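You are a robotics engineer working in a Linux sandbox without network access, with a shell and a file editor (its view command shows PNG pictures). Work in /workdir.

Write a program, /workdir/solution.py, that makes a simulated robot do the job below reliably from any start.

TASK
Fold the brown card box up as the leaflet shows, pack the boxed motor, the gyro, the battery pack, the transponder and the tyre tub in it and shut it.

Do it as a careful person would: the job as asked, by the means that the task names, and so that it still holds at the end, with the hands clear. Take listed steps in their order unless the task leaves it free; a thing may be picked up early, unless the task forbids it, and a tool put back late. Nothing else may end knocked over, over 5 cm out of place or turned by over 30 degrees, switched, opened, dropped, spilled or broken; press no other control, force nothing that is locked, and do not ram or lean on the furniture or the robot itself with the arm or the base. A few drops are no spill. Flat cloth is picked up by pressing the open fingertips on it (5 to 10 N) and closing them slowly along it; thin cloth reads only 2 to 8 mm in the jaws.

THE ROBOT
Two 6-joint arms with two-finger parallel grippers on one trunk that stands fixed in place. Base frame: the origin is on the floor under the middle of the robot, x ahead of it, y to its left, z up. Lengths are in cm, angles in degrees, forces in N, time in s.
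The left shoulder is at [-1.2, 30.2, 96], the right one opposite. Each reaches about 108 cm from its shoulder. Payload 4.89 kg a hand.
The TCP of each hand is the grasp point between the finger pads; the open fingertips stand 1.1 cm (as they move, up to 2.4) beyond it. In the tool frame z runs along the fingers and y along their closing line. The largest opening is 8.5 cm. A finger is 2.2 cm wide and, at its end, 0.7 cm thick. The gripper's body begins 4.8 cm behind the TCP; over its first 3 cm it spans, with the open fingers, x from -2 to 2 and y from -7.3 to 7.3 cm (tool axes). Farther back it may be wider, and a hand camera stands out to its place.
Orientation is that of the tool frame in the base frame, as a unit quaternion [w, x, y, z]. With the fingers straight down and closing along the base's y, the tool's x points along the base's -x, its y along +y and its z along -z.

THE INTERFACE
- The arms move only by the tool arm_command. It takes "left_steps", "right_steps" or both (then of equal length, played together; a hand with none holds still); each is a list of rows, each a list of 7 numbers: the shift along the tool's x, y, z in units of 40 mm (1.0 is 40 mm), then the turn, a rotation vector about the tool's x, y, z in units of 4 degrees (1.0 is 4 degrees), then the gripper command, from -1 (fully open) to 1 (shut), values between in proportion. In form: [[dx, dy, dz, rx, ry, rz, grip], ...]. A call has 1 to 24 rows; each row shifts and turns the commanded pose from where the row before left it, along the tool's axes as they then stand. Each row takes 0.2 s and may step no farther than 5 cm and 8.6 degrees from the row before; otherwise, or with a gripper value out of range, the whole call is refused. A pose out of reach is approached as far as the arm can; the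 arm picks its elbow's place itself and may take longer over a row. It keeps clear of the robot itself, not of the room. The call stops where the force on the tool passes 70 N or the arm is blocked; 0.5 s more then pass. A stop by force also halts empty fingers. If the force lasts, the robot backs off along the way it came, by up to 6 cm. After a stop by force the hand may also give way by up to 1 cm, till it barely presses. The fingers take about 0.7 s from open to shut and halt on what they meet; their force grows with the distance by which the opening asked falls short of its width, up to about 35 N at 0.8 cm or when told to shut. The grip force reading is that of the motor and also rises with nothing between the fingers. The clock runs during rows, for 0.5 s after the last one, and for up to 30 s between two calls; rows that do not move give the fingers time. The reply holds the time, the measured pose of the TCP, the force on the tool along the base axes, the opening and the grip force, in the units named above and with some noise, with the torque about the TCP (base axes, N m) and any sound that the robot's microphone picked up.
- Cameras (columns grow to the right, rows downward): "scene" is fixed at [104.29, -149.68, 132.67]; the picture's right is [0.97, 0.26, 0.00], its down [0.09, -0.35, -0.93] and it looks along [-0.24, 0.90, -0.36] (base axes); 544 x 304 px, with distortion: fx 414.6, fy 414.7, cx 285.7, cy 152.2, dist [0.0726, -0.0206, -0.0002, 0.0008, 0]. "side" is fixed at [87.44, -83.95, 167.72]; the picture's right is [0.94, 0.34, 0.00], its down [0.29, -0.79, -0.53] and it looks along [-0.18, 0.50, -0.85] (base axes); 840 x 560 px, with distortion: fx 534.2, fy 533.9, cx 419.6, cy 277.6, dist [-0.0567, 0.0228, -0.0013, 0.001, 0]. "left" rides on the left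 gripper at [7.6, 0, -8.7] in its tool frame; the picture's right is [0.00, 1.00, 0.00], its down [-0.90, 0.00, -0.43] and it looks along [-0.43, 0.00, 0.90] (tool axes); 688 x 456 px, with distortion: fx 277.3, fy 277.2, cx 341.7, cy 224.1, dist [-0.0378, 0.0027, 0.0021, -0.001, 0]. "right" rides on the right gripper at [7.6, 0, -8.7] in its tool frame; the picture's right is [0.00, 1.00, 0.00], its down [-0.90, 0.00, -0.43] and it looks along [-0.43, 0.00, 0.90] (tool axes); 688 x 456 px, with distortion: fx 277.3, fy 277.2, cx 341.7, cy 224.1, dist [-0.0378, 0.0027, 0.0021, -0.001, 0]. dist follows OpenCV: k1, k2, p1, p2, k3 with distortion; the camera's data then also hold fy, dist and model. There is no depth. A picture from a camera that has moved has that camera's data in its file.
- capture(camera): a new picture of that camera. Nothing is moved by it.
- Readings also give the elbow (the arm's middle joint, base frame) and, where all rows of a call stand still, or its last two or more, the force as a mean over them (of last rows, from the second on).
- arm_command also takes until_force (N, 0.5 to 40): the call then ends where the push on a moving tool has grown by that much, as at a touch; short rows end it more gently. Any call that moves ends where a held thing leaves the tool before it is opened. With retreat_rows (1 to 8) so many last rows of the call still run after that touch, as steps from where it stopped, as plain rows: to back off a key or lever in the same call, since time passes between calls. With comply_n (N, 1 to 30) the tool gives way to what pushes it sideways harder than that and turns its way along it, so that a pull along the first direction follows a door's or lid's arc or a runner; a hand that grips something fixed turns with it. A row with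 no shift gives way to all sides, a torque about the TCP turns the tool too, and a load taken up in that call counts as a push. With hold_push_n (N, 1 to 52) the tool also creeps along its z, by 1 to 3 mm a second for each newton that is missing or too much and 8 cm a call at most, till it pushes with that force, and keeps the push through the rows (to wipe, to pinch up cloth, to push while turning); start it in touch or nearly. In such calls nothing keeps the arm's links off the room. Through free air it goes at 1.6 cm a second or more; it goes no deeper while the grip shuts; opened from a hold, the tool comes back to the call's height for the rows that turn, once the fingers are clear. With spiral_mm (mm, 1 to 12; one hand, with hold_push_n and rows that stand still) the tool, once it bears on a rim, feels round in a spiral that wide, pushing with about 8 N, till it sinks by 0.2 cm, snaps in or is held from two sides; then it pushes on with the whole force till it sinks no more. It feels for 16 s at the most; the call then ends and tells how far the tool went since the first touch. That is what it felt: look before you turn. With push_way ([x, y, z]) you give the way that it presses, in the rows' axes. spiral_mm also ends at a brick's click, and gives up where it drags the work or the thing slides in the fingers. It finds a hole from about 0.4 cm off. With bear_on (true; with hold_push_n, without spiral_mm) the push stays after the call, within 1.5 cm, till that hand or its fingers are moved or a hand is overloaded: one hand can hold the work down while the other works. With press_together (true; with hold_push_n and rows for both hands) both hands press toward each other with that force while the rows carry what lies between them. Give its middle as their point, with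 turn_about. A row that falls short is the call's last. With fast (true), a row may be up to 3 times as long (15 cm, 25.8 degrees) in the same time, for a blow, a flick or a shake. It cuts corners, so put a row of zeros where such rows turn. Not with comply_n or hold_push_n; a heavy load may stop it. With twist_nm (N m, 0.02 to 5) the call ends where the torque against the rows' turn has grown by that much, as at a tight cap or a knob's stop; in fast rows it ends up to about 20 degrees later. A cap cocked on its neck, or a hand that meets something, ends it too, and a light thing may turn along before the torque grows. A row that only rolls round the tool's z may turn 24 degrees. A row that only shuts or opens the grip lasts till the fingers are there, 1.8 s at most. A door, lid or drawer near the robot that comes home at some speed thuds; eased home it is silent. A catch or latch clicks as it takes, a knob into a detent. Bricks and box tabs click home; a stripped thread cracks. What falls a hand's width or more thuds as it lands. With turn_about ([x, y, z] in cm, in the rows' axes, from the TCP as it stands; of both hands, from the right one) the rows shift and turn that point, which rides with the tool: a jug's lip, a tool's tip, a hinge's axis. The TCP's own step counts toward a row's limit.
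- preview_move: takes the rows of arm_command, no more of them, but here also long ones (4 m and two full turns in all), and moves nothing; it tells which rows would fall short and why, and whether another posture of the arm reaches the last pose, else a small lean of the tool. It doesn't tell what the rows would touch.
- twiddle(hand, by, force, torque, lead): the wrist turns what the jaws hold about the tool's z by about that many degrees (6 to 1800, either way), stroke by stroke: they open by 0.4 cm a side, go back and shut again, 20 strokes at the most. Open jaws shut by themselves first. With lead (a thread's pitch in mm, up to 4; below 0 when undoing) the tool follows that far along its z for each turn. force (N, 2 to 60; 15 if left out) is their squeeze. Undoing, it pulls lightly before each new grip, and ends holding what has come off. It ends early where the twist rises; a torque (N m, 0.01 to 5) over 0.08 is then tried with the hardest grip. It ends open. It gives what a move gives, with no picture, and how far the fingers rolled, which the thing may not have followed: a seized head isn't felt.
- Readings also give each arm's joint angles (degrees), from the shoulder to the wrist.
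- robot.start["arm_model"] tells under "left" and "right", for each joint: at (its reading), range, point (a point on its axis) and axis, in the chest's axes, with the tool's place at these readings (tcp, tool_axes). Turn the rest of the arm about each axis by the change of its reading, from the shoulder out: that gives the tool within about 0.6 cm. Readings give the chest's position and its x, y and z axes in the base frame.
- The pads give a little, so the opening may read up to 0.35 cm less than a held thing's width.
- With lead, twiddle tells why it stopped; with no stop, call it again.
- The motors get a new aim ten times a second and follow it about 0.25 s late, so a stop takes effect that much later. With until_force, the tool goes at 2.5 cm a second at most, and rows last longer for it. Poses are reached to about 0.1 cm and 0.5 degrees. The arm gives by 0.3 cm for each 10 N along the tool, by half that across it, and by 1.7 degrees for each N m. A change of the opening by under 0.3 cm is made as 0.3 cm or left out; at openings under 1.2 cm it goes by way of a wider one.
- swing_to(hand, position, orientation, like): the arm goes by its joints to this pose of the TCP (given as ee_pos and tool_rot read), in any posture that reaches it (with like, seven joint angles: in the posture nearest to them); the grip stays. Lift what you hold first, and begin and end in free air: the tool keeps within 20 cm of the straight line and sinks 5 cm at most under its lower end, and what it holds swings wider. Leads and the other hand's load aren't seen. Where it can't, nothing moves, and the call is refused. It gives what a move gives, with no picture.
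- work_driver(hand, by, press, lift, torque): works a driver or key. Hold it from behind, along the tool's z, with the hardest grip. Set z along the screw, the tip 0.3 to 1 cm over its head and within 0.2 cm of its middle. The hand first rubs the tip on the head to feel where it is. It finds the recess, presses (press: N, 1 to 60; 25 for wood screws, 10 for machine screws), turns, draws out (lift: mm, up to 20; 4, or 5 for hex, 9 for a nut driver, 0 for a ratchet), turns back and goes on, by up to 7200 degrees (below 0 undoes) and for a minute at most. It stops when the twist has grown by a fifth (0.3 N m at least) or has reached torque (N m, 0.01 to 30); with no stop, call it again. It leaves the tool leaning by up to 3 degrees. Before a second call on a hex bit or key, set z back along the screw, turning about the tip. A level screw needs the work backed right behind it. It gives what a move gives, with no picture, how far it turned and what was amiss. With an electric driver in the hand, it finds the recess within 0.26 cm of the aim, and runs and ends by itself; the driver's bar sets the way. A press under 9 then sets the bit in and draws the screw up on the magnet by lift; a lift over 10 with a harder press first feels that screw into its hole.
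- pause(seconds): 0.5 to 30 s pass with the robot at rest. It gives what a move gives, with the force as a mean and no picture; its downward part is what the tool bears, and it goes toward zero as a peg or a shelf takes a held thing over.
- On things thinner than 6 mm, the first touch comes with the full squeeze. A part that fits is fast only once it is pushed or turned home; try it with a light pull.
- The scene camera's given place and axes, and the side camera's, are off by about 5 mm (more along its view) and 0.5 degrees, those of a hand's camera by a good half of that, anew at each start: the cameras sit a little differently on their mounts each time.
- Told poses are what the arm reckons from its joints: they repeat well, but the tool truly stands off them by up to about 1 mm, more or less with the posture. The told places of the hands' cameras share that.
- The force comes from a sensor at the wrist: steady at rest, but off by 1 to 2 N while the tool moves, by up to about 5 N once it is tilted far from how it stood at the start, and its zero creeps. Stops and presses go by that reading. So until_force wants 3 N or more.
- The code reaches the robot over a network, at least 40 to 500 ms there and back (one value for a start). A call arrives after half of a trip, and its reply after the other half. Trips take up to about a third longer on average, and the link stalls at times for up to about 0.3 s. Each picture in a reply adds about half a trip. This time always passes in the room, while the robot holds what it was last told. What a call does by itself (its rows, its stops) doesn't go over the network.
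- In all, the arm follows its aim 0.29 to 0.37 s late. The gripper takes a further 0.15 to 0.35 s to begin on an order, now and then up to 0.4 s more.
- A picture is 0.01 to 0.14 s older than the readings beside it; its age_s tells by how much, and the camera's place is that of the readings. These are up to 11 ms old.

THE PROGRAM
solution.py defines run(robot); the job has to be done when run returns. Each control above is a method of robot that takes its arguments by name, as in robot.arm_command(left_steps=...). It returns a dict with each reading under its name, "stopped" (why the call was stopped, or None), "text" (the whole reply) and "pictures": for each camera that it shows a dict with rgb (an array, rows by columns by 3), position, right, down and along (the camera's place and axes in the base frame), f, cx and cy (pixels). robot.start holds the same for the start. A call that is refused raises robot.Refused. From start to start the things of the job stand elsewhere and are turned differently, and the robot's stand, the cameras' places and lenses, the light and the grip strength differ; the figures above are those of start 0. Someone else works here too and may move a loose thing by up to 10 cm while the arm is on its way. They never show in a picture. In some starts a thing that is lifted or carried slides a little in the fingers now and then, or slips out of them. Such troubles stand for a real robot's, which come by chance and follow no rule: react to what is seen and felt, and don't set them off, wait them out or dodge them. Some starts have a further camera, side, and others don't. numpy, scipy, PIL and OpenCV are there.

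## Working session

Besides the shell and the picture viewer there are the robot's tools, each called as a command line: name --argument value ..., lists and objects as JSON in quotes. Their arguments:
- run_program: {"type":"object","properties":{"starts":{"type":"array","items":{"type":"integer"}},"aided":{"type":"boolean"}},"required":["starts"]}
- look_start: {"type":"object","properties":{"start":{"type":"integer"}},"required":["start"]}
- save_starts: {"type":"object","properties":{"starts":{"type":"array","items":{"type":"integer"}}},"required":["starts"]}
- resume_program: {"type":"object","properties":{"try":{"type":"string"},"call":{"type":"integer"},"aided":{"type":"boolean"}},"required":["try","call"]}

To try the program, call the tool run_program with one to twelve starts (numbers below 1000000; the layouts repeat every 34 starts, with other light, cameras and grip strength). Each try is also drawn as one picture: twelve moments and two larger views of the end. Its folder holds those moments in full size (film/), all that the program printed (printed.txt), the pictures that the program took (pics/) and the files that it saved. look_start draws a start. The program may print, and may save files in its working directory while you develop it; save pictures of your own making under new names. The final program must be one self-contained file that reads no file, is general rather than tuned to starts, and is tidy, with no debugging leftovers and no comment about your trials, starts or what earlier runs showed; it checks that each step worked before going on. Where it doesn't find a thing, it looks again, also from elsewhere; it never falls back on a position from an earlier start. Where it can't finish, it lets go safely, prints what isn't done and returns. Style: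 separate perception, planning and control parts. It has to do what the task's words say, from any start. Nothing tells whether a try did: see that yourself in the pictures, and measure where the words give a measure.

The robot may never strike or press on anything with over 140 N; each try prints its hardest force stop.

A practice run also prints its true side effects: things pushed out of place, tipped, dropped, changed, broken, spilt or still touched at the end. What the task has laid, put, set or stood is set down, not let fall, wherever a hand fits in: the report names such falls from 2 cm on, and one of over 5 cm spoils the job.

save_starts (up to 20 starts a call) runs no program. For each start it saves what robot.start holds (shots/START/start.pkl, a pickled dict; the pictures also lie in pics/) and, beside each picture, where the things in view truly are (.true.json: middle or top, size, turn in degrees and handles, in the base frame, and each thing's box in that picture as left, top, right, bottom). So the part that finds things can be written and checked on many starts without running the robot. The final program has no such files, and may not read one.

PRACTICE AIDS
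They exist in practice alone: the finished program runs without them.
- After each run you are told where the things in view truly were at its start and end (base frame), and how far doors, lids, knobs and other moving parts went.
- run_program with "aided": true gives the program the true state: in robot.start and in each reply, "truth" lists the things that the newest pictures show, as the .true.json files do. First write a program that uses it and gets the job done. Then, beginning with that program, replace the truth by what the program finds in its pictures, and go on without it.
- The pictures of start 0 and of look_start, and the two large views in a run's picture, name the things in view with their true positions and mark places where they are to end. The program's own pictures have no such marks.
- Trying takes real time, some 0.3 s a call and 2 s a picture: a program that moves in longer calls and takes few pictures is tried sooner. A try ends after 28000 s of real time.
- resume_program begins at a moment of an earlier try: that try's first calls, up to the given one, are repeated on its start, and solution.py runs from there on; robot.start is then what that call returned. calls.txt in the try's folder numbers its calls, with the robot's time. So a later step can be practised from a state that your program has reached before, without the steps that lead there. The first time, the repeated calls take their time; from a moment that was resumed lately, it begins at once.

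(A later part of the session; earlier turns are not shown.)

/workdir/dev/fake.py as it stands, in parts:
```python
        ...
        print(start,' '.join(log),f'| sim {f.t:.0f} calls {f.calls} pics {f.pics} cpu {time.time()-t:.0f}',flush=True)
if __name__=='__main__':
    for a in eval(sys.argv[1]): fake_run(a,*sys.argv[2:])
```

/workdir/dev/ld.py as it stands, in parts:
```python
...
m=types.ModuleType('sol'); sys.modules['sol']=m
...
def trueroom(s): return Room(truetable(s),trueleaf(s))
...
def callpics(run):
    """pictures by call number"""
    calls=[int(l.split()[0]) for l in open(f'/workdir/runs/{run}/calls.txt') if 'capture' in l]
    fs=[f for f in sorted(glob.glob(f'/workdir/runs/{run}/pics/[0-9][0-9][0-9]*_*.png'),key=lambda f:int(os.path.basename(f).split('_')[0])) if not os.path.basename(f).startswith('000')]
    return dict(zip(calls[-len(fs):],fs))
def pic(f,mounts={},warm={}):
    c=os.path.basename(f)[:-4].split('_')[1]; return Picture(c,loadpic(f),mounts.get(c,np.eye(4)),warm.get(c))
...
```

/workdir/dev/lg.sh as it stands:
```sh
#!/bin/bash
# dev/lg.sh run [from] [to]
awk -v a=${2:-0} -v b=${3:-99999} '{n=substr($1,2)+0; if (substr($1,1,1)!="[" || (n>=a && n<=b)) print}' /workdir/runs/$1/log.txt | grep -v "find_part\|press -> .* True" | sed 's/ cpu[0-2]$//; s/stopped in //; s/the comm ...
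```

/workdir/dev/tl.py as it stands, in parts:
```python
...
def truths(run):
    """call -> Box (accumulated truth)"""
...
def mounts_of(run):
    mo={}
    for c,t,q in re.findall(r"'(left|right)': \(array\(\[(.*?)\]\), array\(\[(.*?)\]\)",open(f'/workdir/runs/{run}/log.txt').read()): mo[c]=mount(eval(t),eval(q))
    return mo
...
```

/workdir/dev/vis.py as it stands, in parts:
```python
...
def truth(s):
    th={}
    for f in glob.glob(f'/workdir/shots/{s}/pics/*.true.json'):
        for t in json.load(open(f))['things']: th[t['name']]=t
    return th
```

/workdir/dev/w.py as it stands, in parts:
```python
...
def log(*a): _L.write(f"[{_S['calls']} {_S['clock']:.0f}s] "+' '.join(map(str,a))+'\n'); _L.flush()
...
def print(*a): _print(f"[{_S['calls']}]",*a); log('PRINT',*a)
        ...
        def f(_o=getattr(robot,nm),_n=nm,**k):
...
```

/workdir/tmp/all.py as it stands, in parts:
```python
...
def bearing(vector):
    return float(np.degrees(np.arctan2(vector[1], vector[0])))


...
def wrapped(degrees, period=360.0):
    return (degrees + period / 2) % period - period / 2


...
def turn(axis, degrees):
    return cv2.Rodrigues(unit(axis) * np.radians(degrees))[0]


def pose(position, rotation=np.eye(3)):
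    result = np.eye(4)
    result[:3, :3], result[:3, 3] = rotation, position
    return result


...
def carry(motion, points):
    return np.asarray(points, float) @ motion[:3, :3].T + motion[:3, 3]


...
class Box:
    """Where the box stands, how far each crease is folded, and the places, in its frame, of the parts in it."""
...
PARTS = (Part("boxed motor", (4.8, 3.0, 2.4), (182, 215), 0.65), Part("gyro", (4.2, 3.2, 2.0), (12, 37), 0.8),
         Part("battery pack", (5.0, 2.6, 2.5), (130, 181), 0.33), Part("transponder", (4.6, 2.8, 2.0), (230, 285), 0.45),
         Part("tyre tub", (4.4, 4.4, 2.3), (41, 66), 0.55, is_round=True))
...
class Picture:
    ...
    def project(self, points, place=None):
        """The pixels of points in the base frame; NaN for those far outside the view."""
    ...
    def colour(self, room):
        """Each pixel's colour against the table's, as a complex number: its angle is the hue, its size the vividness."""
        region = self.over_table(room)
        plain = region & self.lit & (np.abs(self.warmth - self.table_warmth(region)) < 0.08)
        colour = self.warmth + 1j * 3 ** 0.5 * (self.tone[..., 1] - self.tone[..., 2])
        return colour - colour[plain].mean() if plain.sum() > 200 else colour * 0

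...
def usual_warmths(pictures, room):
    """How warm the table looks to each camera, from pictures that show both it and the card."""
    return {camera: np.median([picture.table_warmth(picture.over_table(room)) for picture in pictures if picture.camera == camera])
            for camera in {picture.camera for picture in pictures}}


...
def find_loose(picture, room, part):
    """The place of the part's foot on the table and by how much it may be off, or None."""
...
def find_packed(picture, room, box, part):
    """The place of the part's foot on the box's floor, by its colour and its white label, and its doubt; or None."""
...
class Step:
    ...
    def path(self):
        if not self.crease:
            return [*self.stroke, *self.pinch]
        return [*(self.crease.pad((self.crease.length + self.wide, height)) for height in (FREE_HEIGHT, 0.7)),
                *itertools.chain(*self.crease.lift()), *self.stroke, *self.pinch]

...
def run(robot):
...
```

resume_program --try "070_start22" --call 274 --aided true

```text
start 22: the program ran to its end; ended at 1347 s after 230 calls; force stops 0; side effects: none; picture: runs/073_start22/film.png
truly, at the start (base frame, cm): brown card box middle [73.9, -28.6, 74.1], turned 45.0 degrees; boxed motor middle [109.0, -40.3, 75.2], turned -117.0 degrees; brown card box inside top [73.8, -28.4, 74.3], turned 45.0 degrees; gyro middle [92.8, -47.9, 75.0], turned -28.0 degrees; battery pack middle [98.4, -43.9, 75.2], turned -67.0 degrees; transponder middle [44.8, 0.9, 75.0], turned 13.0 degrees; tyre tub middle [68.0, 5.6, 75.1], turned -26.0 degrees; brown card box lid flap middle [53.8, -8.5, 74.1], turned to 0.0 degrees (shut 90.0, open 0.0); brown card box right lid wing middle [67.8, -6.8,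 74.1], turned to 0.0 degrees (shut 90.0, open 0.0); brown card box lid middle [60.2, -14.9, 74.1], turned to 0.0 degrees (shut 90.0, open 0.0); brown card box left back ear middle [58.3, -30.2, 74.1], turned to 0.0 degrees (shut 90.0, open 0.0); brown card box left side middle [65.3, -37.2, 74.1], turned to 0.0 degrees (shut 90.0, open 0.0); brown card box left lid wing middle [52.1, -22.5, 74.1], turned to 0.0 degrees (shut 90.0, open 0.0); brown card box right back ear middle [75.5, -12.9, 74.1], turned to 0.0 degrees (shut 90.0, open 0.0); brown card box back wall middle [66.9, -21.5, 74.1], turned to -0.0 degrees (shut 90.0, open 0.0); card box leaflet middle [89.9, -8.8, 88.5], turned -45.0 degrees
truly, at the end (base frame, cm): brown card box middle [68.1, -26.8, 74.1], turned 45.0 degrees; boxed motor middle [68.8, -29.2, 75.5], turned -45.0 degrees; brown card box inside top [68.0, -26.7, 74.3], turned 45.0 degrees; gyro middle [68.8, -21.5, 75.3], turned -45.0 degrees; battery pack middle [72.6, -25.7, 75.5], turned -46.0 degrees; transponder middle [65.0, -25.3, 75.3], turned -45.0 degrees; tyre tub middle [63.6, -30.4, 75.4], turned -76.0 degrees; brown card box left side middle [61.3, -33.6, 76.7], turned to 89.6 degrees (shut 90.0, open 0.0); brown card box wall top middle [73.1, -31.9, 79.3], turned to 84.1 degrees (shut 90.0, open 0.0); brown card box left back ear middle [58.4, -26.7, 76.7], turned to 93.2 degrees (shut 90.0, open 0.0); brown card box inner wall middle [72.9, -31.6, 76.8], turned to 95.0 degrees (shut 90.0, open 0.0); brown card box front wall middle [73.4, -32.1, 76.7], turned to 89.5 degrees (shut 90.0, open 0.0); brown card box right back ear middle [68.1, -17.1, 76.7], turned to 91.1 degrees (shut 90.0, open 0.0); brown card box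 back wall middle [61.1, -19.7, 74.1], turned to 0.0 degrees (shut 90.0, open 0.0); brown card box right front ear middle [77.9, -27.1, 76.7], turned to 89.6 degrees (shut 90.0, open 0.0); brown card box right side middle [75.0, -20.0, 76.7], turned to 89.3 degrees (shut 90.0, open 0.0)
truly, parts that move: brown card box lid flap turns from 90 (shut) to 0 (open) degrees: 0 at the start, 0 to 93.4 on the way, 54.7 at the end; brown card box right lid wing turns from 90 (shut) to 0 (open) degrees: 0 at the start, 0 to 166.7 on the way, 96.2 at the end; brown card box lid turns from 90 (shut) to 0 (open) degrees: 0 at the start, 0 to 0.2 on the way, -0 at the end; brown card box left back ear turns from 90 (shut) to 0 (open) degrees: 0 at the start, 0 to 93.4 on the way, 93.2 at the end; brown card box left side turns from 90 (shut) to 0 (open) degrees: 0 at the start, 0 to 89.9 on the way, 89.6 at the end; brown card box left lid wing turns from 90 (shut) to 0 (open) degrees: 0 at the start, 0 to 166.6 on the way, 95.9 at the end; brown card box right back ear turns from 90 (shut) to 0 (open) degrees: 0 at the start, 0 to 91.3 on the way, 91.1 at the end; brown card box back wall turns from 90 (shut) to 0 (open) degrees: -0 at the start, -0.2 to -0 on the way, 0 at the end
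[315] Mishap: the card has not stayed as it should on trying to fold the left wing up.
```

```bash
cd /workdir; W=100 dev/lg.sh 073_start22 | grep -v "check_place\|fold_state" | head -50; sed -n '/^def find_part/,$p' src/d_perception.py | head -20; grep -n "^def \|^class " src/d_perception.py
```

```text
[274 0s] take_up ======== fold the left wing up
[287 777s] take_up -> right rolled False hold [ 5.12 18.35  2.95] lean 32
[291 784s] feel_level -> None
[293 786s] meet_edge -> z1.21 out -19.17
[296 792s] feel_level -> 0.0284
[299 797s] meet_edge -> z1.46 out -19.58
[301 803s] lift_edge -> felt [-0.1  0. ] False
[315 850s] check_fold TROUBLE the card has not stayed as it should on trying to fold the left wing u
[315 850s] PRINT Mishap: the card has not stayed as it should on trying to fold the left wing up.
[319 857s] survey -> boxerr [ 0.05 -0.24] 0.3 at (46.7,13.9,90) boxed motor err [0. 0.] 0; gyro err 
[319 857s] take_up ======== fold the left wing up
[331 892s] take_up -> right rolled False hold [ 5.12 18.35  2.95] lean 32
[335 898s] feel_level -> None
[339 904s] meet_edge -> z1.16 out -19.40
[342 910s] feel_level -> 0.0096
[346 917s] meet_edge -> z1.50 out -20.21
[348 923s] lift_edge -> felt [0.3 0. ] True
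[358 957s] check_fold -> boxerr [-0.   -0.17] -0.4
[358 957s] take_up ======== fold the right wing up
[371 990s] take_up -> left rolled False hold [-0.   14.28  2.8 ] lean 45
[374 995s] feel_level -> 0.0109
[379 1003s] meet_edge -> z1.51 out 39.01
[381 1009s] lift_edge -> felt [-0.15  0.  ] True
[391 1045s] check_fold -> boxerr [ 0.05 -0.21] -0.2
[391 1045s] take_up ======== fold the flap up
[403 1077s] take_up -> left rolled False hold [ 4.   14.71  2.95] lean 32
[406 1082s] feel_level -> 0.0696
[411 1091s] meet_edge -> z1.53 out -40.25
[413 1096s] lift_edge -> felt [ 0.   -0.22] True
[422 1125s] check_fold -> boxerr [ 0.06 -0.09] 0.5
[422 1125s] plan_place -> 2 steps (47.0,14.1,89) cpu8
[424 1143s] carry_out ======== gyro right lean 0 h8.5 (79.5,16.7,17) > (43.6,18.3,-1) {}
[428 1152s] grip -> right 0.0 got 3.17
[432 1165s] STOP row 8 (right hand): the force on the tool changed by as much as was asked; {right: 
[433 1167s] grip -> right 4.2 got 4.19
[436 1169s] carry_out -> gyro err [ 0.27 -0.02] 1
[437 1174s] carry_out ======== battery pack right lean 15 h8.5 (80.6,23.5,-22) > (49.4,18.2,-1) {}
[441 1183s] grip -> right 0.0 got 2.59
[444 1194s] STOP row 8 (right hand): the force on the tool changed by as much as was asked; {right: 
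[445 1196s] grip -> right 3.6 got 3.6
[448 1199s] carry_out -> battery pack err [ 0.   -0.08] -0
[450 1207s] carry_out ======== transponder left lean 0 h8.5 (7.0,23.3,57) > (43.6,13.0,-1) {}
[454 1217s] grip -> left 0.0 got 2.56
[458 1231s] STOP row 10 (left hand): the force on the tool changed by as much as was asked; {left: (
[459 1233s] grip -> left 3.6 got 3.52
[462 1235s] carry_out -> transponder err [ 0.25 -0.11] 1
[465 1251s] carry_out ======== boxed motor right lean 44 h5.0 (85.6,33.6,-72) > (67.0,23.0,-72) {}
[469 1259s] grip -> right 0.0 got 4.8
[472 1269s] STOP row 10 (right hand): the force on the tool changed by as much as was asked; {right:
[474 1272s] grip -> right 5.8 got 5.76
def find_part(pictures, room, box, part):
    """The part's place, in the box or on the table, from the picture that shows it best; or None."""
    sightings = [box.is_locked and find_packed(picture, room, box, part) or find_loose(picture, room, part)
                 for picture in pictures]
    return min(filter(None, sightings), key=lambda sighting: sighting[1], default=[None])[0]
9:class Picture:
86:def usual_warmths(pictures, room):
92:def sample(image, pixels):
100:def hidden(eye, points, blocks, short=0.0):
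112:def across(picture, points, directions):
119:def contrast(picture, points, directions):
127:def nearest_drop(image, pixels, normals, reach):
138:def best_place(place, points, scores, spans, steps):
152:def paleness(picture):
156:def find_table(pictures):
177:def refine_table(pictures, table):
201:def find_leaflet(pictures, table):
220:def find_room(pictures):
227:def card_scores(pictures, images):
234:def outline_marks(picture, cardness, box, reach):
256:def fit_box(pictures, images, box, doubt=1.0, mounts=None):
291:def agreement(pictures, images, box, clutter=()):
307:def box_is_seen(pictures, images, box):
312:def track_box(pictures, room, box):
319:def has_moved(picture, room, box, clutter):
327:def calibrate(pictures, room, box, mounts):
337:def find_box(pictures, room, last=None):
351:def fold_state(pictures, room, box, name, outcomes):
378:def part_colour(colour, part):
384:def colour_blobs(picture, room, part):
402:def find_loose(picture, room, part):
424:def find_packed(picture, room, box, part):
454:def find_part(pictures, room, box, part):
```

```bash
cd /workdir; sed -n '375,$p' src/d_perception.py; sed -n 9,90p src/d_perception.py; grep "find_part.*gyro" runs/070_start29/log.txt | awk -F'[][ ]' '$2>385' | cut -c1-90
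```

```text
# ---- the parts -------------------------------------------------------------------------

def part_colour(colour, part):
    """Which pixels have the part's hue, and how far their colour goes toward the part's."""
    hue = np.angle(colour, deg=True) % 360
    return (hue > part.hues[0]) & (hue < part.hues[1]), (colour * np.exp(-1j * np.radians(np.mean(part.hues)))).real


def colour_blobs(picture, room, part):
    """The pixels of each patch of the part's colour that stands by itself over the table."""
    region, likeness = part_colour(picture.colour(room), part)
    region &= picture.over_table(room, part.size[2] / 2) & (picture.tone.max(-1) > np.log(45))
    pixels_per_cm = picture.lens[0, 0] / (picture.eye[2] - room.top)
    joint, ring = (cv2.getStructuringElement(cv2.MORPH_ELLIPSE, (3 + 2 * int(reach * pixels_per_cm),) * 2)
                   for reach in (0.35, 0.9))
    for share in (1.0, 0.6):
        mask = region & (likeness > share * part.vividness)
        _, labels, stats, _ = cv2.connectedComponentsWithStats(cv2.dilate(np.uint8(mask), joint))
        areas = stats[:, cv2.CC_STAT_AREA] / pixels_per_cm ** 2
        for label in np.flatnonzero((areas > 2) & (areas < 90)):
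            patch = labels == label
            around = (cv2.dilate(np.uint8(patch), ring) > 0) & ~patch
            if (picture.lit & (likeness < 0.45 * np.median(likeness[patch & mask])))[around].mean() > 0.75:
                yield np.argwhere(patch & mask)[:, ::-1]


def find_loose(picture, room, part):
    """The place of the part's foot on the table and by how much it may be off, or None."""
    ways = np.array([heading(angle)[:2] for angle in range(0, 360, 15)])
    best = (None, np.inf)
    for blob in colour_blobs(picture, room, part):
        extent = (blob @ ways.T).max(0)
        middle = picture.on_level(blob.mean(0), room.top + part.size[2] / 2)[0]
        scale = np.dot(middle - picture.eye, picture.place[:3, 2]) / picture.lens[0, 0]
        start = pose((*middle[:2], room.top))

        def misfit(change):
            pixels = picture.project(carry(moved_on_table(start, change), part.corners))
            return np.nan_to_num((pixels @ ways.T).max(0) - extent, nan=99) * scale

        for angle in (0, 45, 90, 135):
            fit = least_squares(misfit, (0, 0, angle), x_scale=(1, 1, 20), max_nfev=20)
            doubt = np.sqrt(np.mean(fit.fun ** 2)) + scale
            if doubt < min(best[1], 0.5 + 1.5 * scale):
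                best = (moved_on_table(start, fit.x), doubt)
    return best if np.isfinite(best[1]) else None


def find_packed(picture, room, box, part):
    """The place of the part's foot on the box's floor, by its colour and its white label, and its doubt; or None."""
    colour = picture.colour(room)
    floor = sample(np.dstack([colour.real, colour.imag, picture.tone[..., ::2]]),
                   picture.project(carry(box.place, PANELS["floor"].dots)))
    if np.isfinite(floor[:, 0]).mean() < 0.4:
        return None
    warmth, greenness, red, blue = np.nanmedian(floor, 0)
    colour += CARD_COLOUR - complex(warmth, greenness)
    has_hue, likeness = part_colour(colour, part)
    light = np.clip(picture.tone.max(-1) - red, -1, 0.2)
    own = (has_hue & (likeness > 0.7 * part.vividness)) * np.clip(4 * np.abs(colour - CARD_COLOUR) - 1.0, 0, 1)
    white = (np.abs(colour) < 1.0) * np.clip(4 * (picture.tone[..., 2] - blue) - 1.4, 0, 1)
    image = np.dstack([own, white, np.maximum(own, white), light])
    top, ring = np.concatenate([part.outline(-0.2), part.outline(-0.8)]) + part.size[2] * Z, part.outline(0.2)
    points = np.concatenate([top, ring, ring + part.size[2] * Z])

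    def scores(points):
        values = np.nan_to_num(sample(image, picture.project(points)))
        own, white, filled, light = values[:, :len(top)].mean(1).T
        spilled = values[:, len(top):, 2].reshape(len(points), 2, -1).min(1).mean(1)
        return 2 * np.minimum(own, 0.15) + 2 * np.minimum(white, 0.1) + filled + 0.5 * light - 0.6 * spilled

    place, spin = shifted(box.place, CARD * Z), 0 if part.is_round else 1
    for spans, steps in (((8, 6, 90 * spin), (0.4, 0.4, 10)), ((0.6, 0.6, 8 * spin), (0.1, 0.1, 2))):
        place = best_place(place, points, scores, spans, steps)
    score = scores(carry(place, points)[None])[0]
    return (place, 1.6 - score + gap(place, picture.place)[0] / picture.lens[0, 0]) if score > 1.38 else None


def find_part(pictures, room, box, part):
    """The part's place, in the box or on the table, from the picture that shows it best; or None."""
    sightings = [box.is_locked and find_packed(picture, room, box, part) or find_loose(picture, room, part)
                 for picture in pictures]
    return min(filter(None, sightings), key=lambda sighting: sighting[1], default=[None])[0]
class Picture:
    """A camera's picture.

    mount is what the camera stands off the place that the robot tells, and usual_warmth how the table
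    has looked to it, if that is known.
    """

    def __init__(self, camera, shot, mount=np.eye(4), usual_warmth=None):
        self.camera, self.rgb, self.usual_warmth = camera, np.asarray(shot["rgb"], np.float32), usual_warmth
        axes = Rotation.from_matrix(np.column_stack([shot["right"], shot["down"], shot["along"]])).as_matrix()
        self.told = pose(shot["position"], axes)
        self.place = self.told @ mount
        self.lens = np.array([[shot["f"], 0, shot["cx"]], [0, shot.get("fy", shot["f"]), shot["cy"]], [0, 0, 1]])
        self.distortion = np.array(shot.get("dist", np.zeros(5)), float)
        self.tone = np.log(cv2.GaussianBlur(self.rgb, (0, 0), 0.8) + 6)
        red, green, blue = np.moveaxis(self.tone, -1, 0)
        self.warmth, self.lit = 2 * red - green - blue, self.tone.max(-1) > np.log(75)

    @property
    def eye(self):
        return self.place[:3, 3]

    def project(self, points, place=None):
        """The pixels of points in the base frame; NaN for those far outside the view."""
        place = self.place if place is None else place
        x, y, depth = np.moveaxis((points - place[:3, 3]) @ place[:3, :3], -1, 0)
        depth = np.where((depth > 1) & (x * x + y * y < 5 * depth * depth), depth, np.nan)
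        x, y = x / depth, y / depth
        k1, k2, p1, p2, k3 = self.distortion
        square = x * x + y * y
        scale = 1 + square * (k1 + square * (k2 + square * k3)) + 2 * (p1 * y + p2 * x)
        return np.stack([x * scale + p2 * square, y * scale + p1 * square], -1) * self.lens.diagonal()[:2] + self.lens[:2, 2]

    def on_level(self, pixels, height):
        """Where the rays through pixels meet the level plane at this height."""
        flat = cv2.undistortPoints(np.float64(pixels).reshape(-1, 1, 2), self.lens, self.distortion)[:, 0]
        rays = np.column_stack([flat, np.ones(len(flat))]) @ self.place[:3, :3].T
        return self.eye + rays * ((height - self.eye[2]) / np.minimum(rays[:, 2:], -1e-3))

    def over_table(self, room, height=0.0):
        """Which pixels look at the table top, and not at the leaflet."""
        rows, columns = self.lit.shape
        grid = np.stack(np.meshgrid(np.arange(2, columns, 4), np.arange(2, rows, 4)), -1)
        points = self.on_level(grid, room.top + height)
        sheet = hidden(self.eye, points, room.fixtures()[1:])
        mask = ((room.inside(points) > 0.5) & ~sheet).reshape(grid.shape[:2])
        return cv2.resize(np.uint8(mask), (columns, rows), interpolation=cv2.INTER_NEAREST) > 0

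    def table_warmth(self, region):
        """The table's warmth, from the two humps that it and the card make among the region's pixels."""
        bins = np.arange(-0.6, 1.4, 0.01)
        counts = np.histogram(self.warmth[region & self.lit], bins)[0] + 1e-3
        humps = np.sqrt(np.convolve(counts, cv2.getGaussianKernel(31, 4)[:, 0], "same"))
        pairs = humps + np.roll(humps, -round(CARD_WARMTH * 100))
        expected, spread = (PALE_WARMTH, 0.7) if self.usual_warmth is None else (self.usual_warmth, 0.25)
        return bins[np.argmax(pairs * np.exp(-((bins[:-1] - expected) / spread) ** 2))]

    def colour(self, room):
        """Each pixel's colour against the table's, as a complex number: its angle is the hue, its size the vividness."""
        region = self.over_table(room)
        plain = region & self.lit & (np.abs(self.warmth - self.table_warmth(region)) < 0.08)
        colour = self.warmth + 1j * 3 ** 0.5 * (self.tone[..., 1] - self.tone[..., 2])
        return colour - colour[plain].mean() if plain.sum() > 200 else colour * 0

    def cool(self, room):
        """Which pixels are too cool in colour to be card."""
        return self.lit & (self.warmth < self.table_warmth(self.over_table(room)) + 0.05)

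    def cardness(self, room):
        """1 where the card lies before the table, -1 on the bare table (less in deep shade), 0 where it cannot be told."""
        region = self.over_table(room) & self.lit
        share = (self.warmth - self.table_warmth(region)) / CARD_WARMTH
        green, plain = self.tone[..., 1], region & (np.abs(share) < 0.2)
        shaded = green < (np.percentile(green[plain], 70) if plain.any() else 0) + np.log(0.62)
        return np.float32(np.clip(4 * share - 2, np.where(shaded, -0.7, -1), 1) * (region & (share > -1) & (share < 2.6)))


def usual_warmths(pictures, room):
    """How warm the table looks to each camera, from pictures that show both it and the card."""
    return {camera: np.median([picture.table_warmth(picture.over_table(room)) for picture in pictures if picture.camera == camera])
            for camera in {picture.camera for picture in pictures}}

[392 1111s] find_part -> right gyro none cpu1
[394 1120s] find_part -> right gyro err [ 29.95 -34.3 ] 2 cpu1
[398 1132s] find_part -> right gyro none cpu1
[400 1139s] find_part -> right gyro none cpu0
[407 1160s] find_part -> right gyro none cpu1
[409 1168s] find_part -> right gyro err [-0.31  0.01] -7 cpu1
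[452 1294s] find_part -> right gyro none cpu0
[454 1300s] find_part -> right gyro none cpu0
[460 1314s] find_part -> right gyro none cpu1
[462 1322s] find_part -> right gyro err [ 30.18 -33.93] 2 cpu1
[464 1328s] find_part -> right gyro none cpu0
```

```bash
cd /workdir/dev; cat sh.py; cat pd.py pf.py; python sh.py 070_start29 all 386 465 4
```

```text
"""dev/sh.py run cam first last [cols] -> sheet of pictures by call"""
from ld import *
run=sys.argv[1]; C=callpics(run); a,b=int(sys.argv[3]),int(sys.argv[4])
fs=[(n,f) for n,f in C.items() if a<=n<=b and (sys.argv[2]=='all' or sys.argv[2] in f)]
cols=int(sys.argv[5]) if len(sys.argv)>5 else 4
sheet([cv2.imread(f) for n,f in fs],cols,min(1,2.3/cols),[n for n,f in fs])
"""dataset of part sightings: dev/pd.py builds tmp/pd.pkl"""
from tl import *
import re
out=[]
for run in sorted(os.path.basename(r) for pat in sys.argv[1:] for r in glob.glob(f'/workdir/runs/{pat}_start*')):
    st=int(run.split('start')[1]); room=trueroom(st); txt=open(f'/workdir/runs/{run}/log.txt').read(); mo={}
    for c,t,q in re.findall(r"'(left|right)': \(array\(\[(.*?)\]\), array\(\[(.*?)\]\)",txt): mo[c]=mount(eval(t),eval(q))
    C=callpics(run); c=int(re.findall(r'\[(\d+) \d+s\] calibrate',txt)[-1]); warm=usual_warmths([pic(C[n]) for n in C if n<=c][-4:],room)
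    T={n:{t['name']:t for t in TT} for n,TT in map(json.loads,open(f'/workdir/runs/{run}/truth.jsonl'))}; box=None
    for n in sorted(T):
        box=T[n].get('brown card box',box)
        for l in re.findall(rf"\[{n} \d+s\] find_part -> (left|right) (\w+(?: \w+)??) (err|none)",txt):
            cam,name,res=l
            if n in C and cam in C[n] and name in T[n] and not re.search(rf"\[{n} \d+s\] survey",txt):
                t=T[n][name]; part=next(p for p in PARTS if p.name==name); lev=t['centre'][2]-74-part.size[2]/2
                item=(run,n,C[n],mo,warm,name,t,lev,box)
                if not any(o[0]==run and o[1]==n and o[5]==name for o in out[-12:]): out.append(item)
pickle.dump(out,open('/workdir/tmp/pd.pkl','wb')); print(len(out),sum(o[7]>.15 for o in out))
from tl import *
D=pickle.load(open('/workdir/tmp/pd.pkl','rb')); bad=[]; errs=[]; sh=[]; fp=[]; t0=time.time()
for i,(run,n,f,mo,warm,name,t,lev,box) in enumerate(D):
    if not .15<lev<1: continue
    st=int(run.split('start')[1]); room=trueroom(st); p=pic(f,mo,warm); part=next(q for q in PARTS if q.name==name)
    B=Box(pose([*box['centre'][:2],74],turn(Z,box['yaw'])))
    P=pose([*t['centre'][:2],74+lev],turn(Z,t['yaw'])); u=p.project(carry(P,part.corners))
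    if not np.isfinite(u).all() or u.min()<0 or (u>(688,456)).any(): continue
    r=find_packed(p,room,B,part)
    for q in PARTS:
        if not any(o[0]==run and o[5]==q.name and o[1]<=n and .15<o[7] for o in D):
            a=find_packed(p,room,B,q)
            if a: fp.append((q.name[:3]+str(i),a[1]))
    e=(np.linalg.norm(r[0][:2,3]-P[:2,3]),0 if part.is_round else abs(wrapped(bearing(r[0][:3,0])-t['yaw'],180))) if r else None
    if e: errs.append(e); sh.append((name,*r[1])) if e[0]<.5 else 0
    if not e or e[0]>.45 or e[1]>8:
        c=np.int32(u.mean(0)); full=np.uint8(p.rgb[:,:,::-1]).copy()
        if r:
            for q in p.project(carry(r[0],part.outline(0)+part.size[2]*Z)): cv2.circle(full,tuple(np.int32(q)),0,(0,0,255))
        im=cv2.copyMakeBorder(full,60,60,80,80,0)[c[1]:c[1]+120,c[0]:c[0]+160]
        im=cv2.resize(im,(200,150)); cv2.putText(im,f"{i} {name[:3]} "+(f"{e[0]:.1f} {e[1]:.0f}" if e else 'none'),(2,12),0,.45,(255,255,255),1)
        if r: cv2.putText(im,str(np.round(r[1],2)),(2,145),0,.45,(255,255,255),1)
        bad.append(im)
print('absent',*[(a,np.round(b,2).tolist()) for a,b in sorted(fp,key=lambda x:-x[1][0])[:25]],len(fp)); errs=np.array(errs); print('found',len(errs),'bad',len(bad),'median',np.median(errs,0),'p90',np.percentile(errs,90,0),time.time()-t0)
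for p in PARTS: print(p.name,*np.percentile([s[1:] for s in sh if s[0]==p.name],(0,10,50,100),0))
while len(bad)%7: bad.append(bad[0]*0)
if bad: cv2.imwrite('/workdir/tmp/m.png',np.vstack([np.hstack(bad[i:i+7]) for i in range(0,min(len(bad),42),7)]))
```

View /workdir/tmp/m.png

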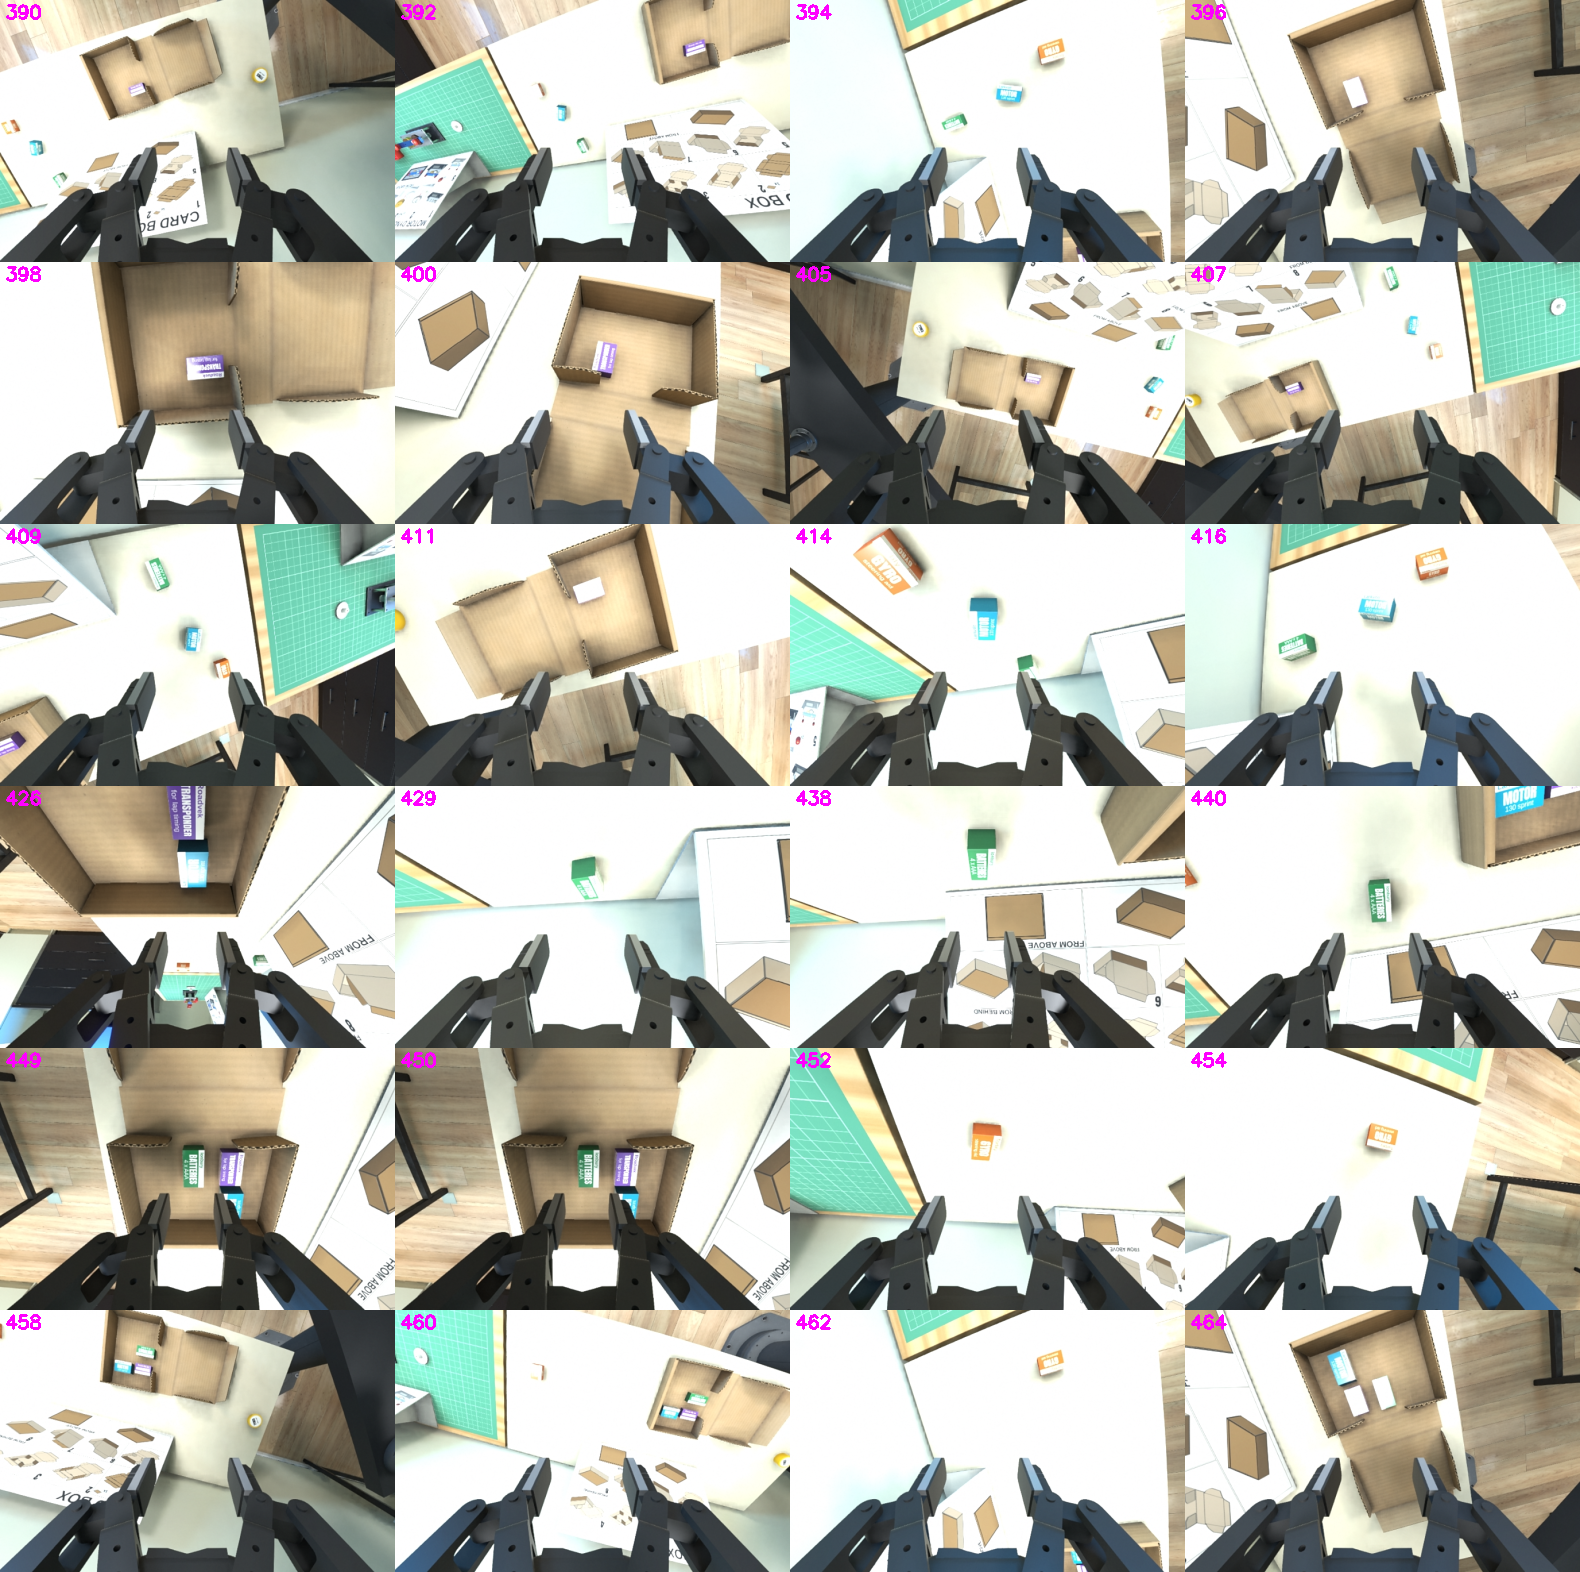

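```bash
cd /workdir/dev; cat tl.py | head -30; sed -n 1,20p ld.py; tail -5 ld.py; ls ../runs | tr '\n' ' '; du -sh ../runs; df -h /workdir | tail -1
```

```text
from ld import *
NM={'left side':'left','right side':'right','front wall':'front','wall top':'top','inner wall':'inner','back wall':'back','left lid wing':'left wing','right lid wing':'right wing','lid flap':'flap','tuck flap':'flap'}
def truths(run):
    """call -> Box (accumulated truth)"""
    out={};folds={};place=None
    for l in open(f'/workdir/runs/{run}/truth.jsonl'):
        n,T=json.loads(l)
        for t in T:
            if t['name']=='brown card box': place=pose([*t['centre'][:2],74],turn(Z,t['yaw']))
            elif 'now' in t:
                k=t['name'].replace('brown card box ',''); folds[NM.get(k,k)]=t['now']
        out[n]=Box(place,dict(folds))
    return out
import re
def mounts_of(run):
    mo={}
    for c,t,q in re.findall(r"'(left|right)': \(array\(\[(.*?)\]\), array\(\[(.*?)\]\)",open(f'/workdir/runs/{run}/log.txt').read()): mo[c]=mount(eval(t),eval(q))
    return mo
def fine_truths(run):
    """call -> Box with load, yaw refined by pivots, and loose parts"""
    out={};folds={};place=None;parts={};base=None
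    for l in open(f'/workdir/runs/{run}/truth.jsonl'):
        n,T=json.loads(l); ds=[]
        for t in T:
            if t['name']=='brown card box':
                if base!=(t['centre'][:2],t['yaw']): base=(t['centre'][:2],t['yaw']); D=[]
            elif 'now' in t:
                k=t['name'].replace('brown card box ',''); folds[NM.get(k,k)]=t['now']
            for p in PARTS:
                if t['name']==p.name: parts[p]=pose([*t['centre'][:2],74],turn(Z,t['yaw']))
import sys,types,pickle,time,glob,json,os
os.environ.setdefault('OMP_NUM_THREADS','1')
sys.path.insert(0,'/workdir/dev')
import numpy as np, cv2
from vis import truth,loadpic
m=types.ModuleType('sol'); sys.modules['sol']=m
exec(compile('\n\n'.join(open(f).read() for f in sorted(glob.glob('/workdir/src/*.py'))),'/workdir/tmp/all.py','exec'),m.__dict__)
open('/workdir/tmp/all.py','w').write('\n\n'.join(open(f).read() for f in sorted(glob.glob('/workdir/src/*.py'))))
from sol import *
np.set_printoptions(precision=2,suppress=True,linewidth=200)
def startpics(s,side=False):
    d=pickle.load(open(f'/workdir/shots/{s}/start.pkl','rb'))
    return [Picture(c,p) for c,p in d['pictures'].items() if side or c!='side']
D={1:10,3:10,9:10,16:10,23:5,26:5}
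def truetable(s): s%=34; return pose(74*Z,turn(Z,0 if s in(4,11,26,28) else -45))@pose([20,15+D.get(s,0),0])
def trueleaf(s):
    l=truth(s%34).get("card box leaflet")
    if not l: return truetable(s)@pose((50,34.8,0))
    R=turn(Z,l['yaw']); c=np.array([*l['centre'][:2],74.])
    return pose(c,R)@pose((0,-7.2,0))
    cv2.imwrite(out,np.vstack([np.hstack(ims[i:i+cols]) for i in range(0,len(ims),cols)]))
def folds_after(n):
    f={}
    for s in FOLDING[:n]: f.update(s.result)
    return f
003_start0 004_start0 005_start0 006_start0 007_start0 008_start0 009_start0 010_start0 011_start0 012_start0 013_start0 014_start0 015_start0 016_start0 017_start0 018_start0 019_start0 020_start0 021_start0 022_start0 023_start0 024_start0 025_start0 026_start0 027_start0 028_start0 029_start0 030_start0 031_start0 032_start0 033_start0 034_start0 035_start0 036_start0 037_start0 038_start0 039_start10 039_start15 039_start18 039_start20 039_start25 039_start28 039_start3 039_start4 039_start6 040_start20 041_start0 042_start0 043_start0 044_start0 044_start20 044_start4 045_start0 046_start4 047_start4 048_start4 049_start4 050_start4 051_start4 052_start4 053_start4 054_start4 055_start4 056_start4 057_start4 058_start4 059_start4 060_start0 060_start15 060_start25 060_start3 061_start25 062_start25 063_start25 064_start25 065_start25 066_start0 066_start1 066_start15 066_start18 066_start2 066_start3 066_start5 066_start7 066_start8 066_start9 067_start3 068_start0 068_start10 068_start11 068_start12 068_start13 068_start20 068_start26 068_start3 068_start6 068_start7 069_start10 070_start14 070_start16 070_start17 070_start19 070_start21 070_start22 070_start23 070_start24 070_start25 070_start27 070_start29 070_start45 071_start22 072_start22 073_start22 2.3G	../runs
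/dev/vda        252G  4.1G   78G   6% /
```

```bash
cd /workdir/dev; sed -n 30,50p tl.py; cat > pq.py <<'E'
"""pq.py build runs... | eval : part finder on all pictures at which parts were sought"""
from tl import *
from multiprocessing import Pool
def build(run):
    txt=open(f'/workdir/runs/{run}/log.txt').read(); st=int(run.split('start')[1]); room=trueroom(st); mo=mounts_of(run)
    C=callpics(run); c=int(re.findall(r'\[(\d+) \d+s\] calibrate',txt)[-1]); warm=usual_warmths([pic(C[n]) for n in C if n<=c][-4:],room)
    T={n:{t['name']:t for t in TT} for n,TT in map(json.loads,open(f'/workdir/runs/{run}/truth.jsonl'))}; B=truths(run)
    ns=sorted(C); want={int(n) for n in re.findall(r"\[(\d+) \d+s\] find_part",txt)}
    want|={ns[ns.index(n)-1] for n in map(int,re.findall(r"\[(\d+) \d+s\] find_part -> \w+ boxed motor.*\n.*gyro",txt)) if n in ns and ns.index(n)}
    state={}; out=[]
    for n in ns:
        state.update(T.get(n,{}))
        if n in want and n in T and B[n].place is not None: out.append(dict(run=run,n=n,f=C[n],mo=mo,warm=warm if n>c else {},seen=set(T[n]),parts={p.name:state[p.name] for p in PARTS if p.name in state},place=B[n].place,folds=B[n].folds))
    return out
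def one(d):
    room=trueroom(int(d['run'].split('start')[1])); p=pic(d['f'],d['mo'],d['warm']); box=Box(d['place'],d['folds']); res=[]
    col=p.colour(room); p.colour=lambda r:col.copy(); ot={}; f=p.over_table; p.over_table=lambda r,h=0.:ot.setdefault(round(h),None) if ot.get(round(h)) is not None else ot.__setitem__(round(h),f(r,h)) or ot[round(h)]
    for part in PARTS:
        t=d['parts'].get(part.name)
        if not t: continue
        lev=t['centre'][2]-74-part.size[2]/2; P=pose([*t['centre'][:2],74+lev],turn(Z,t['yaw'])); u=p.project(carry(P,part.corners))
        inview=part.name in d['seen'] and np.isfinite(u).all() and u.min()>0 and (u<(688,456)).all() and u[:,1].max()<(330 if 290<u[:,0].mean()<400 else 255 if 150<u[:,0].mean()<540 else 330)
        r={}
        for k,g in (('loose',lambda:find_loose(p,room,part)),('packed',lambda:box.is_locked and find_packed(p,room,box,part))):
            s=g() if k in MODE else None
            if s: r[k]=(np.linalg.norm(s[0][:2,3]-P[:2,3]),0 if part.is_round else abs(wrapped(bearing(s[0][:3,0])-t['yaw'],180)),s[1],p.project(s[0][:3,3]+Z))
        res.append(dict(run=d['run'],n=d['n'],f=d['f'],part=part.name,lev=lev,inview=inview,known=part.name in d['seen'],dist=np.linalg.norm(p.eye-P[:3,3]),u=u.mean(0),r=r))
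    return res
if __name__=='__main__':
    if sys.argv[1]=='build':
        runs=sorted(os.path.basename(r) for pat in sys.argv[2:] for r in glob.glob(f'/workdir/runs/{pat}_start*'))
        D=sum(Pool(2).map(build,runs),[]); pickle.dump(D,open('/workdir/tmp/pq.pkl','wb')); print(len(D))
    else:
        MODE=sys.argv[1]; D=pickle.load(open('/workdir/tmp/pq.pkl','rb')); D=[d for d in D if len(sys.argv)<3 or re.search(sys.argv[2],d['run'])]
        R=sum(Pool(2).map(one,D,8),[]); pickle.dump(R,open('/workdir/tmp/pq_res.pkl','wb'))
E
cat > pqr.py <<'E'
"""report of pq.py; arg: miss|false|pmiss -> sheet"""
from ld import *
from collections import Counter
R=pickle.load(open('/workdir/tmp/pq_res.pkl','rb')); S={}
best=lambda x:x['r'].get('packed') or x['r'].get('loose')
for nm,sel in (('table near',lambda x:abs(x['lev'])<.15 and x['dist']<42),('table far',lambda x:abs(x['lev'])<.15 and 42<=x['dist']<75),('in box near',lambda x:.15<x['lev']<1 and x['dist']<42),('in box far',lambda x:.15<x['lev']<1 and 42<=x['dist']<75)):
    print(nm,end=': '); S[nm]=[]
    for p in PARTS:
        A=[x for x in R if x['part']==p.name and x['inview'] and sel(x)]; G=[best(x) for x in A if best(x) and best(x)[0]<1.5]
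        S[nm]+=[x for x in A if not(best(x) and best(x)[0]<1.5)]
        print(f"{p.name[:4]} {len(G)}/{len(A)} e{np.percentile([g[0] for g in G] or [0],95):.2f} a{np.percentile([g[1] for g in G] or [0],95):.0f}",end='; ')
    print()
S['false']=[x for x in R if best(x) and best(x)[0]>2.5 and x['lev']<1]
print('false',Counter((x['part'],*x['r']) for x in S['false']))
if len(sys.argv)>1:
    ims=[]; L=S[sys.argv[1]]
    for x in L[::max(1,-(-len(L)//48))]:
        c=np.int32(best(x)[3] if sys.argv[1]=='false' else x['u']); full=cv2.imread(x['f']); c=np.clip(c,0,(687,455))
        im=cv2.copyMakeBorder(full,60,60,80,80,0)[c[1]:c[1]+120,c[0]:c[0]+160]; im=cv2.resize(im,(180,135))
        cv2.putText(im,f"{x['run'].replace('_start','/')} {x['n']} {x['part'][:3]}",(2,12),0,.45,(255,0,255),1)
        if best(x): cv2.putText(im,f"{list(x['r'])[-1][0]} e{best(x)[0]:.1f} d{best(x)[2]:.2f} {'K' if x['known'] else ''}",(2,130),0,.45,(255,0,255),1)
        ims.append(im)
    while len(ims)%8: ims.append(ims[0]*0)
    cv2.imwrite('/workdir/tmp/m.png',np.vstack([np.hstack(ims[i:i+8]) for i in range(0,len(ims),8)]))
E
time python pq.py build 066 068 070; time python pq.py loose,packed; python pqr.py "table near"
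```

```text
                if t['name']==p.name: parts[p]=pose([*t['centre'][:2],74],turn(Z,t['yaw']))
        if base is None: continue
        for t in T:
            loc={'back wall':(0,7.4),'left side':(-9.65,0),'right side':(9.65,0),'front wall':(0,-7.4)}.get(t['name'][15:])
            if loc: D.append(np.clip(wrapped(bearing(np.array(t['pivot'][:2])-base[0])-bearing(loc)-base[1]),-.5,.5))
        place=pose([*base[0],74],turn(Z,base[1]+(np.mean(D) if D else 0)))
        load={p:shifted(np.linalg.inv(place)@M,CARD*Z) for p,M in parts.items() if abs((np.linalg.inv(place)@M)[0,3])<9 and abs((np.linalg.inv(place)@M)[1,3])<7}
        out[n]=Box(place,dict(folds),load)
    return out
def setup(run):
    """room as estimated, truths, pictures by call (lazy), log"""
    st=int(run.split('start')[1]); T=fine_truths(run); C=callpics(run); root=run
    while os.path.exists(f'/workdir/runs/{root}/parent'): root=open(f'/workdir/runs/{root}/parent').read().split()[0]
    R=callpics(root); log=open(f'/workdir/runs/{root}/log.txt').read(); mo=mounts_of(root)
    first=[p for p in runpics(root,0,0) if p.camera!='side']; c0,*_,c=[int(x) for x in re.findall(r'\[(\d+) \d+s\] calibrate',log)]
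    room=find_room(first+[pic(R[n]) for n in R if n<=c0][:2]); warm=usual_warmths([pic(R[n]) for n in R if n<=c][-4:],room)
    return room,T,C,(lambda n:pic(C[n],mo,warm if n>c else {})),open(f'/workdir/runs/{run}/log.txt').read()
896
table near: boxe 69/74 e0.49 a6; gyro 83/106 e0.51 a9; batt 112/129 e0.61 a8; tran 81/81 e0.34 a6; tyre 113/113 e0.34 a0; 
table far: boxe 96/111 e0.58 a6; gyro 91/117 e0.69 a9; batt 95/110 e0.61 a8; tran 121/122 e0.51 a6; tyre 174/174 e0.46 a0; 
in box near: boxe 147/149 e0.38 a4; gyro 142/153 e0.46 a3; batt 135/139 e0.34 a4; tran 151/155 e0.41 a3; tyre 45/45 e0.33 a0; 
in box far: boxe 53/53 e0.37 a2; gyro 58/62 e0.47 a4; batt 40/40 e0.42 a3; tran 68/72 e0.43 a4; tyre 1/1 e0.28 a0; 
false Counter({('gyro', 'packed'): 6, ('gyro', 'loose'): 2, ('tyre tub', 'loose'): 2, ('gyro', 'loose', 'packed'): 1, ('boxed motor', 'packed'): 1, ('transponder', 'packed'): 1, ('battery pack', 'loose'): 1})
real	0m9.883s
user	0m15.328s
sys	0m1.340s

real	7m7.312s
user	13m2.144s
sys	1m0.639s
```

View /workdir/tmp/m.png

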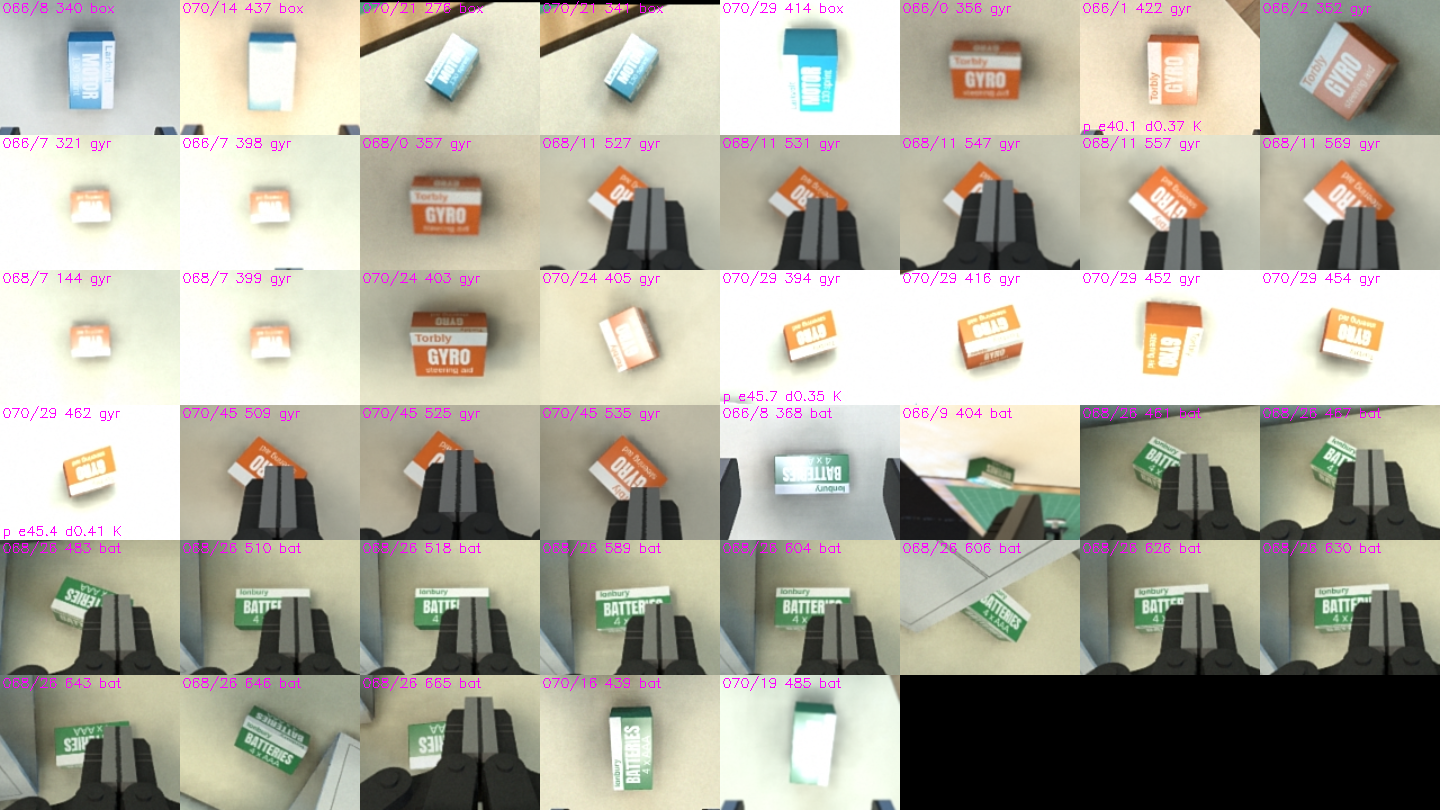

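```bash
cd /workdir/dev; cp ../tmp/pq_res.pkl ../tmp/pq_res0.pkl; python pqr.py false >/dev/null; cp ../tmp/m.png ../tmp/m1.png; python pqr.py "table far" > /dev/null; python - <<'P'
import cv2,numpy as np
cv2.imwrite('/workdir/tmp/m.png',np.vstack([cv2.imread('/workdir/tmp/m1.png'),cv2.imread('/workdir/tmp/m.png')]))
P
```

```text
(no output)
```

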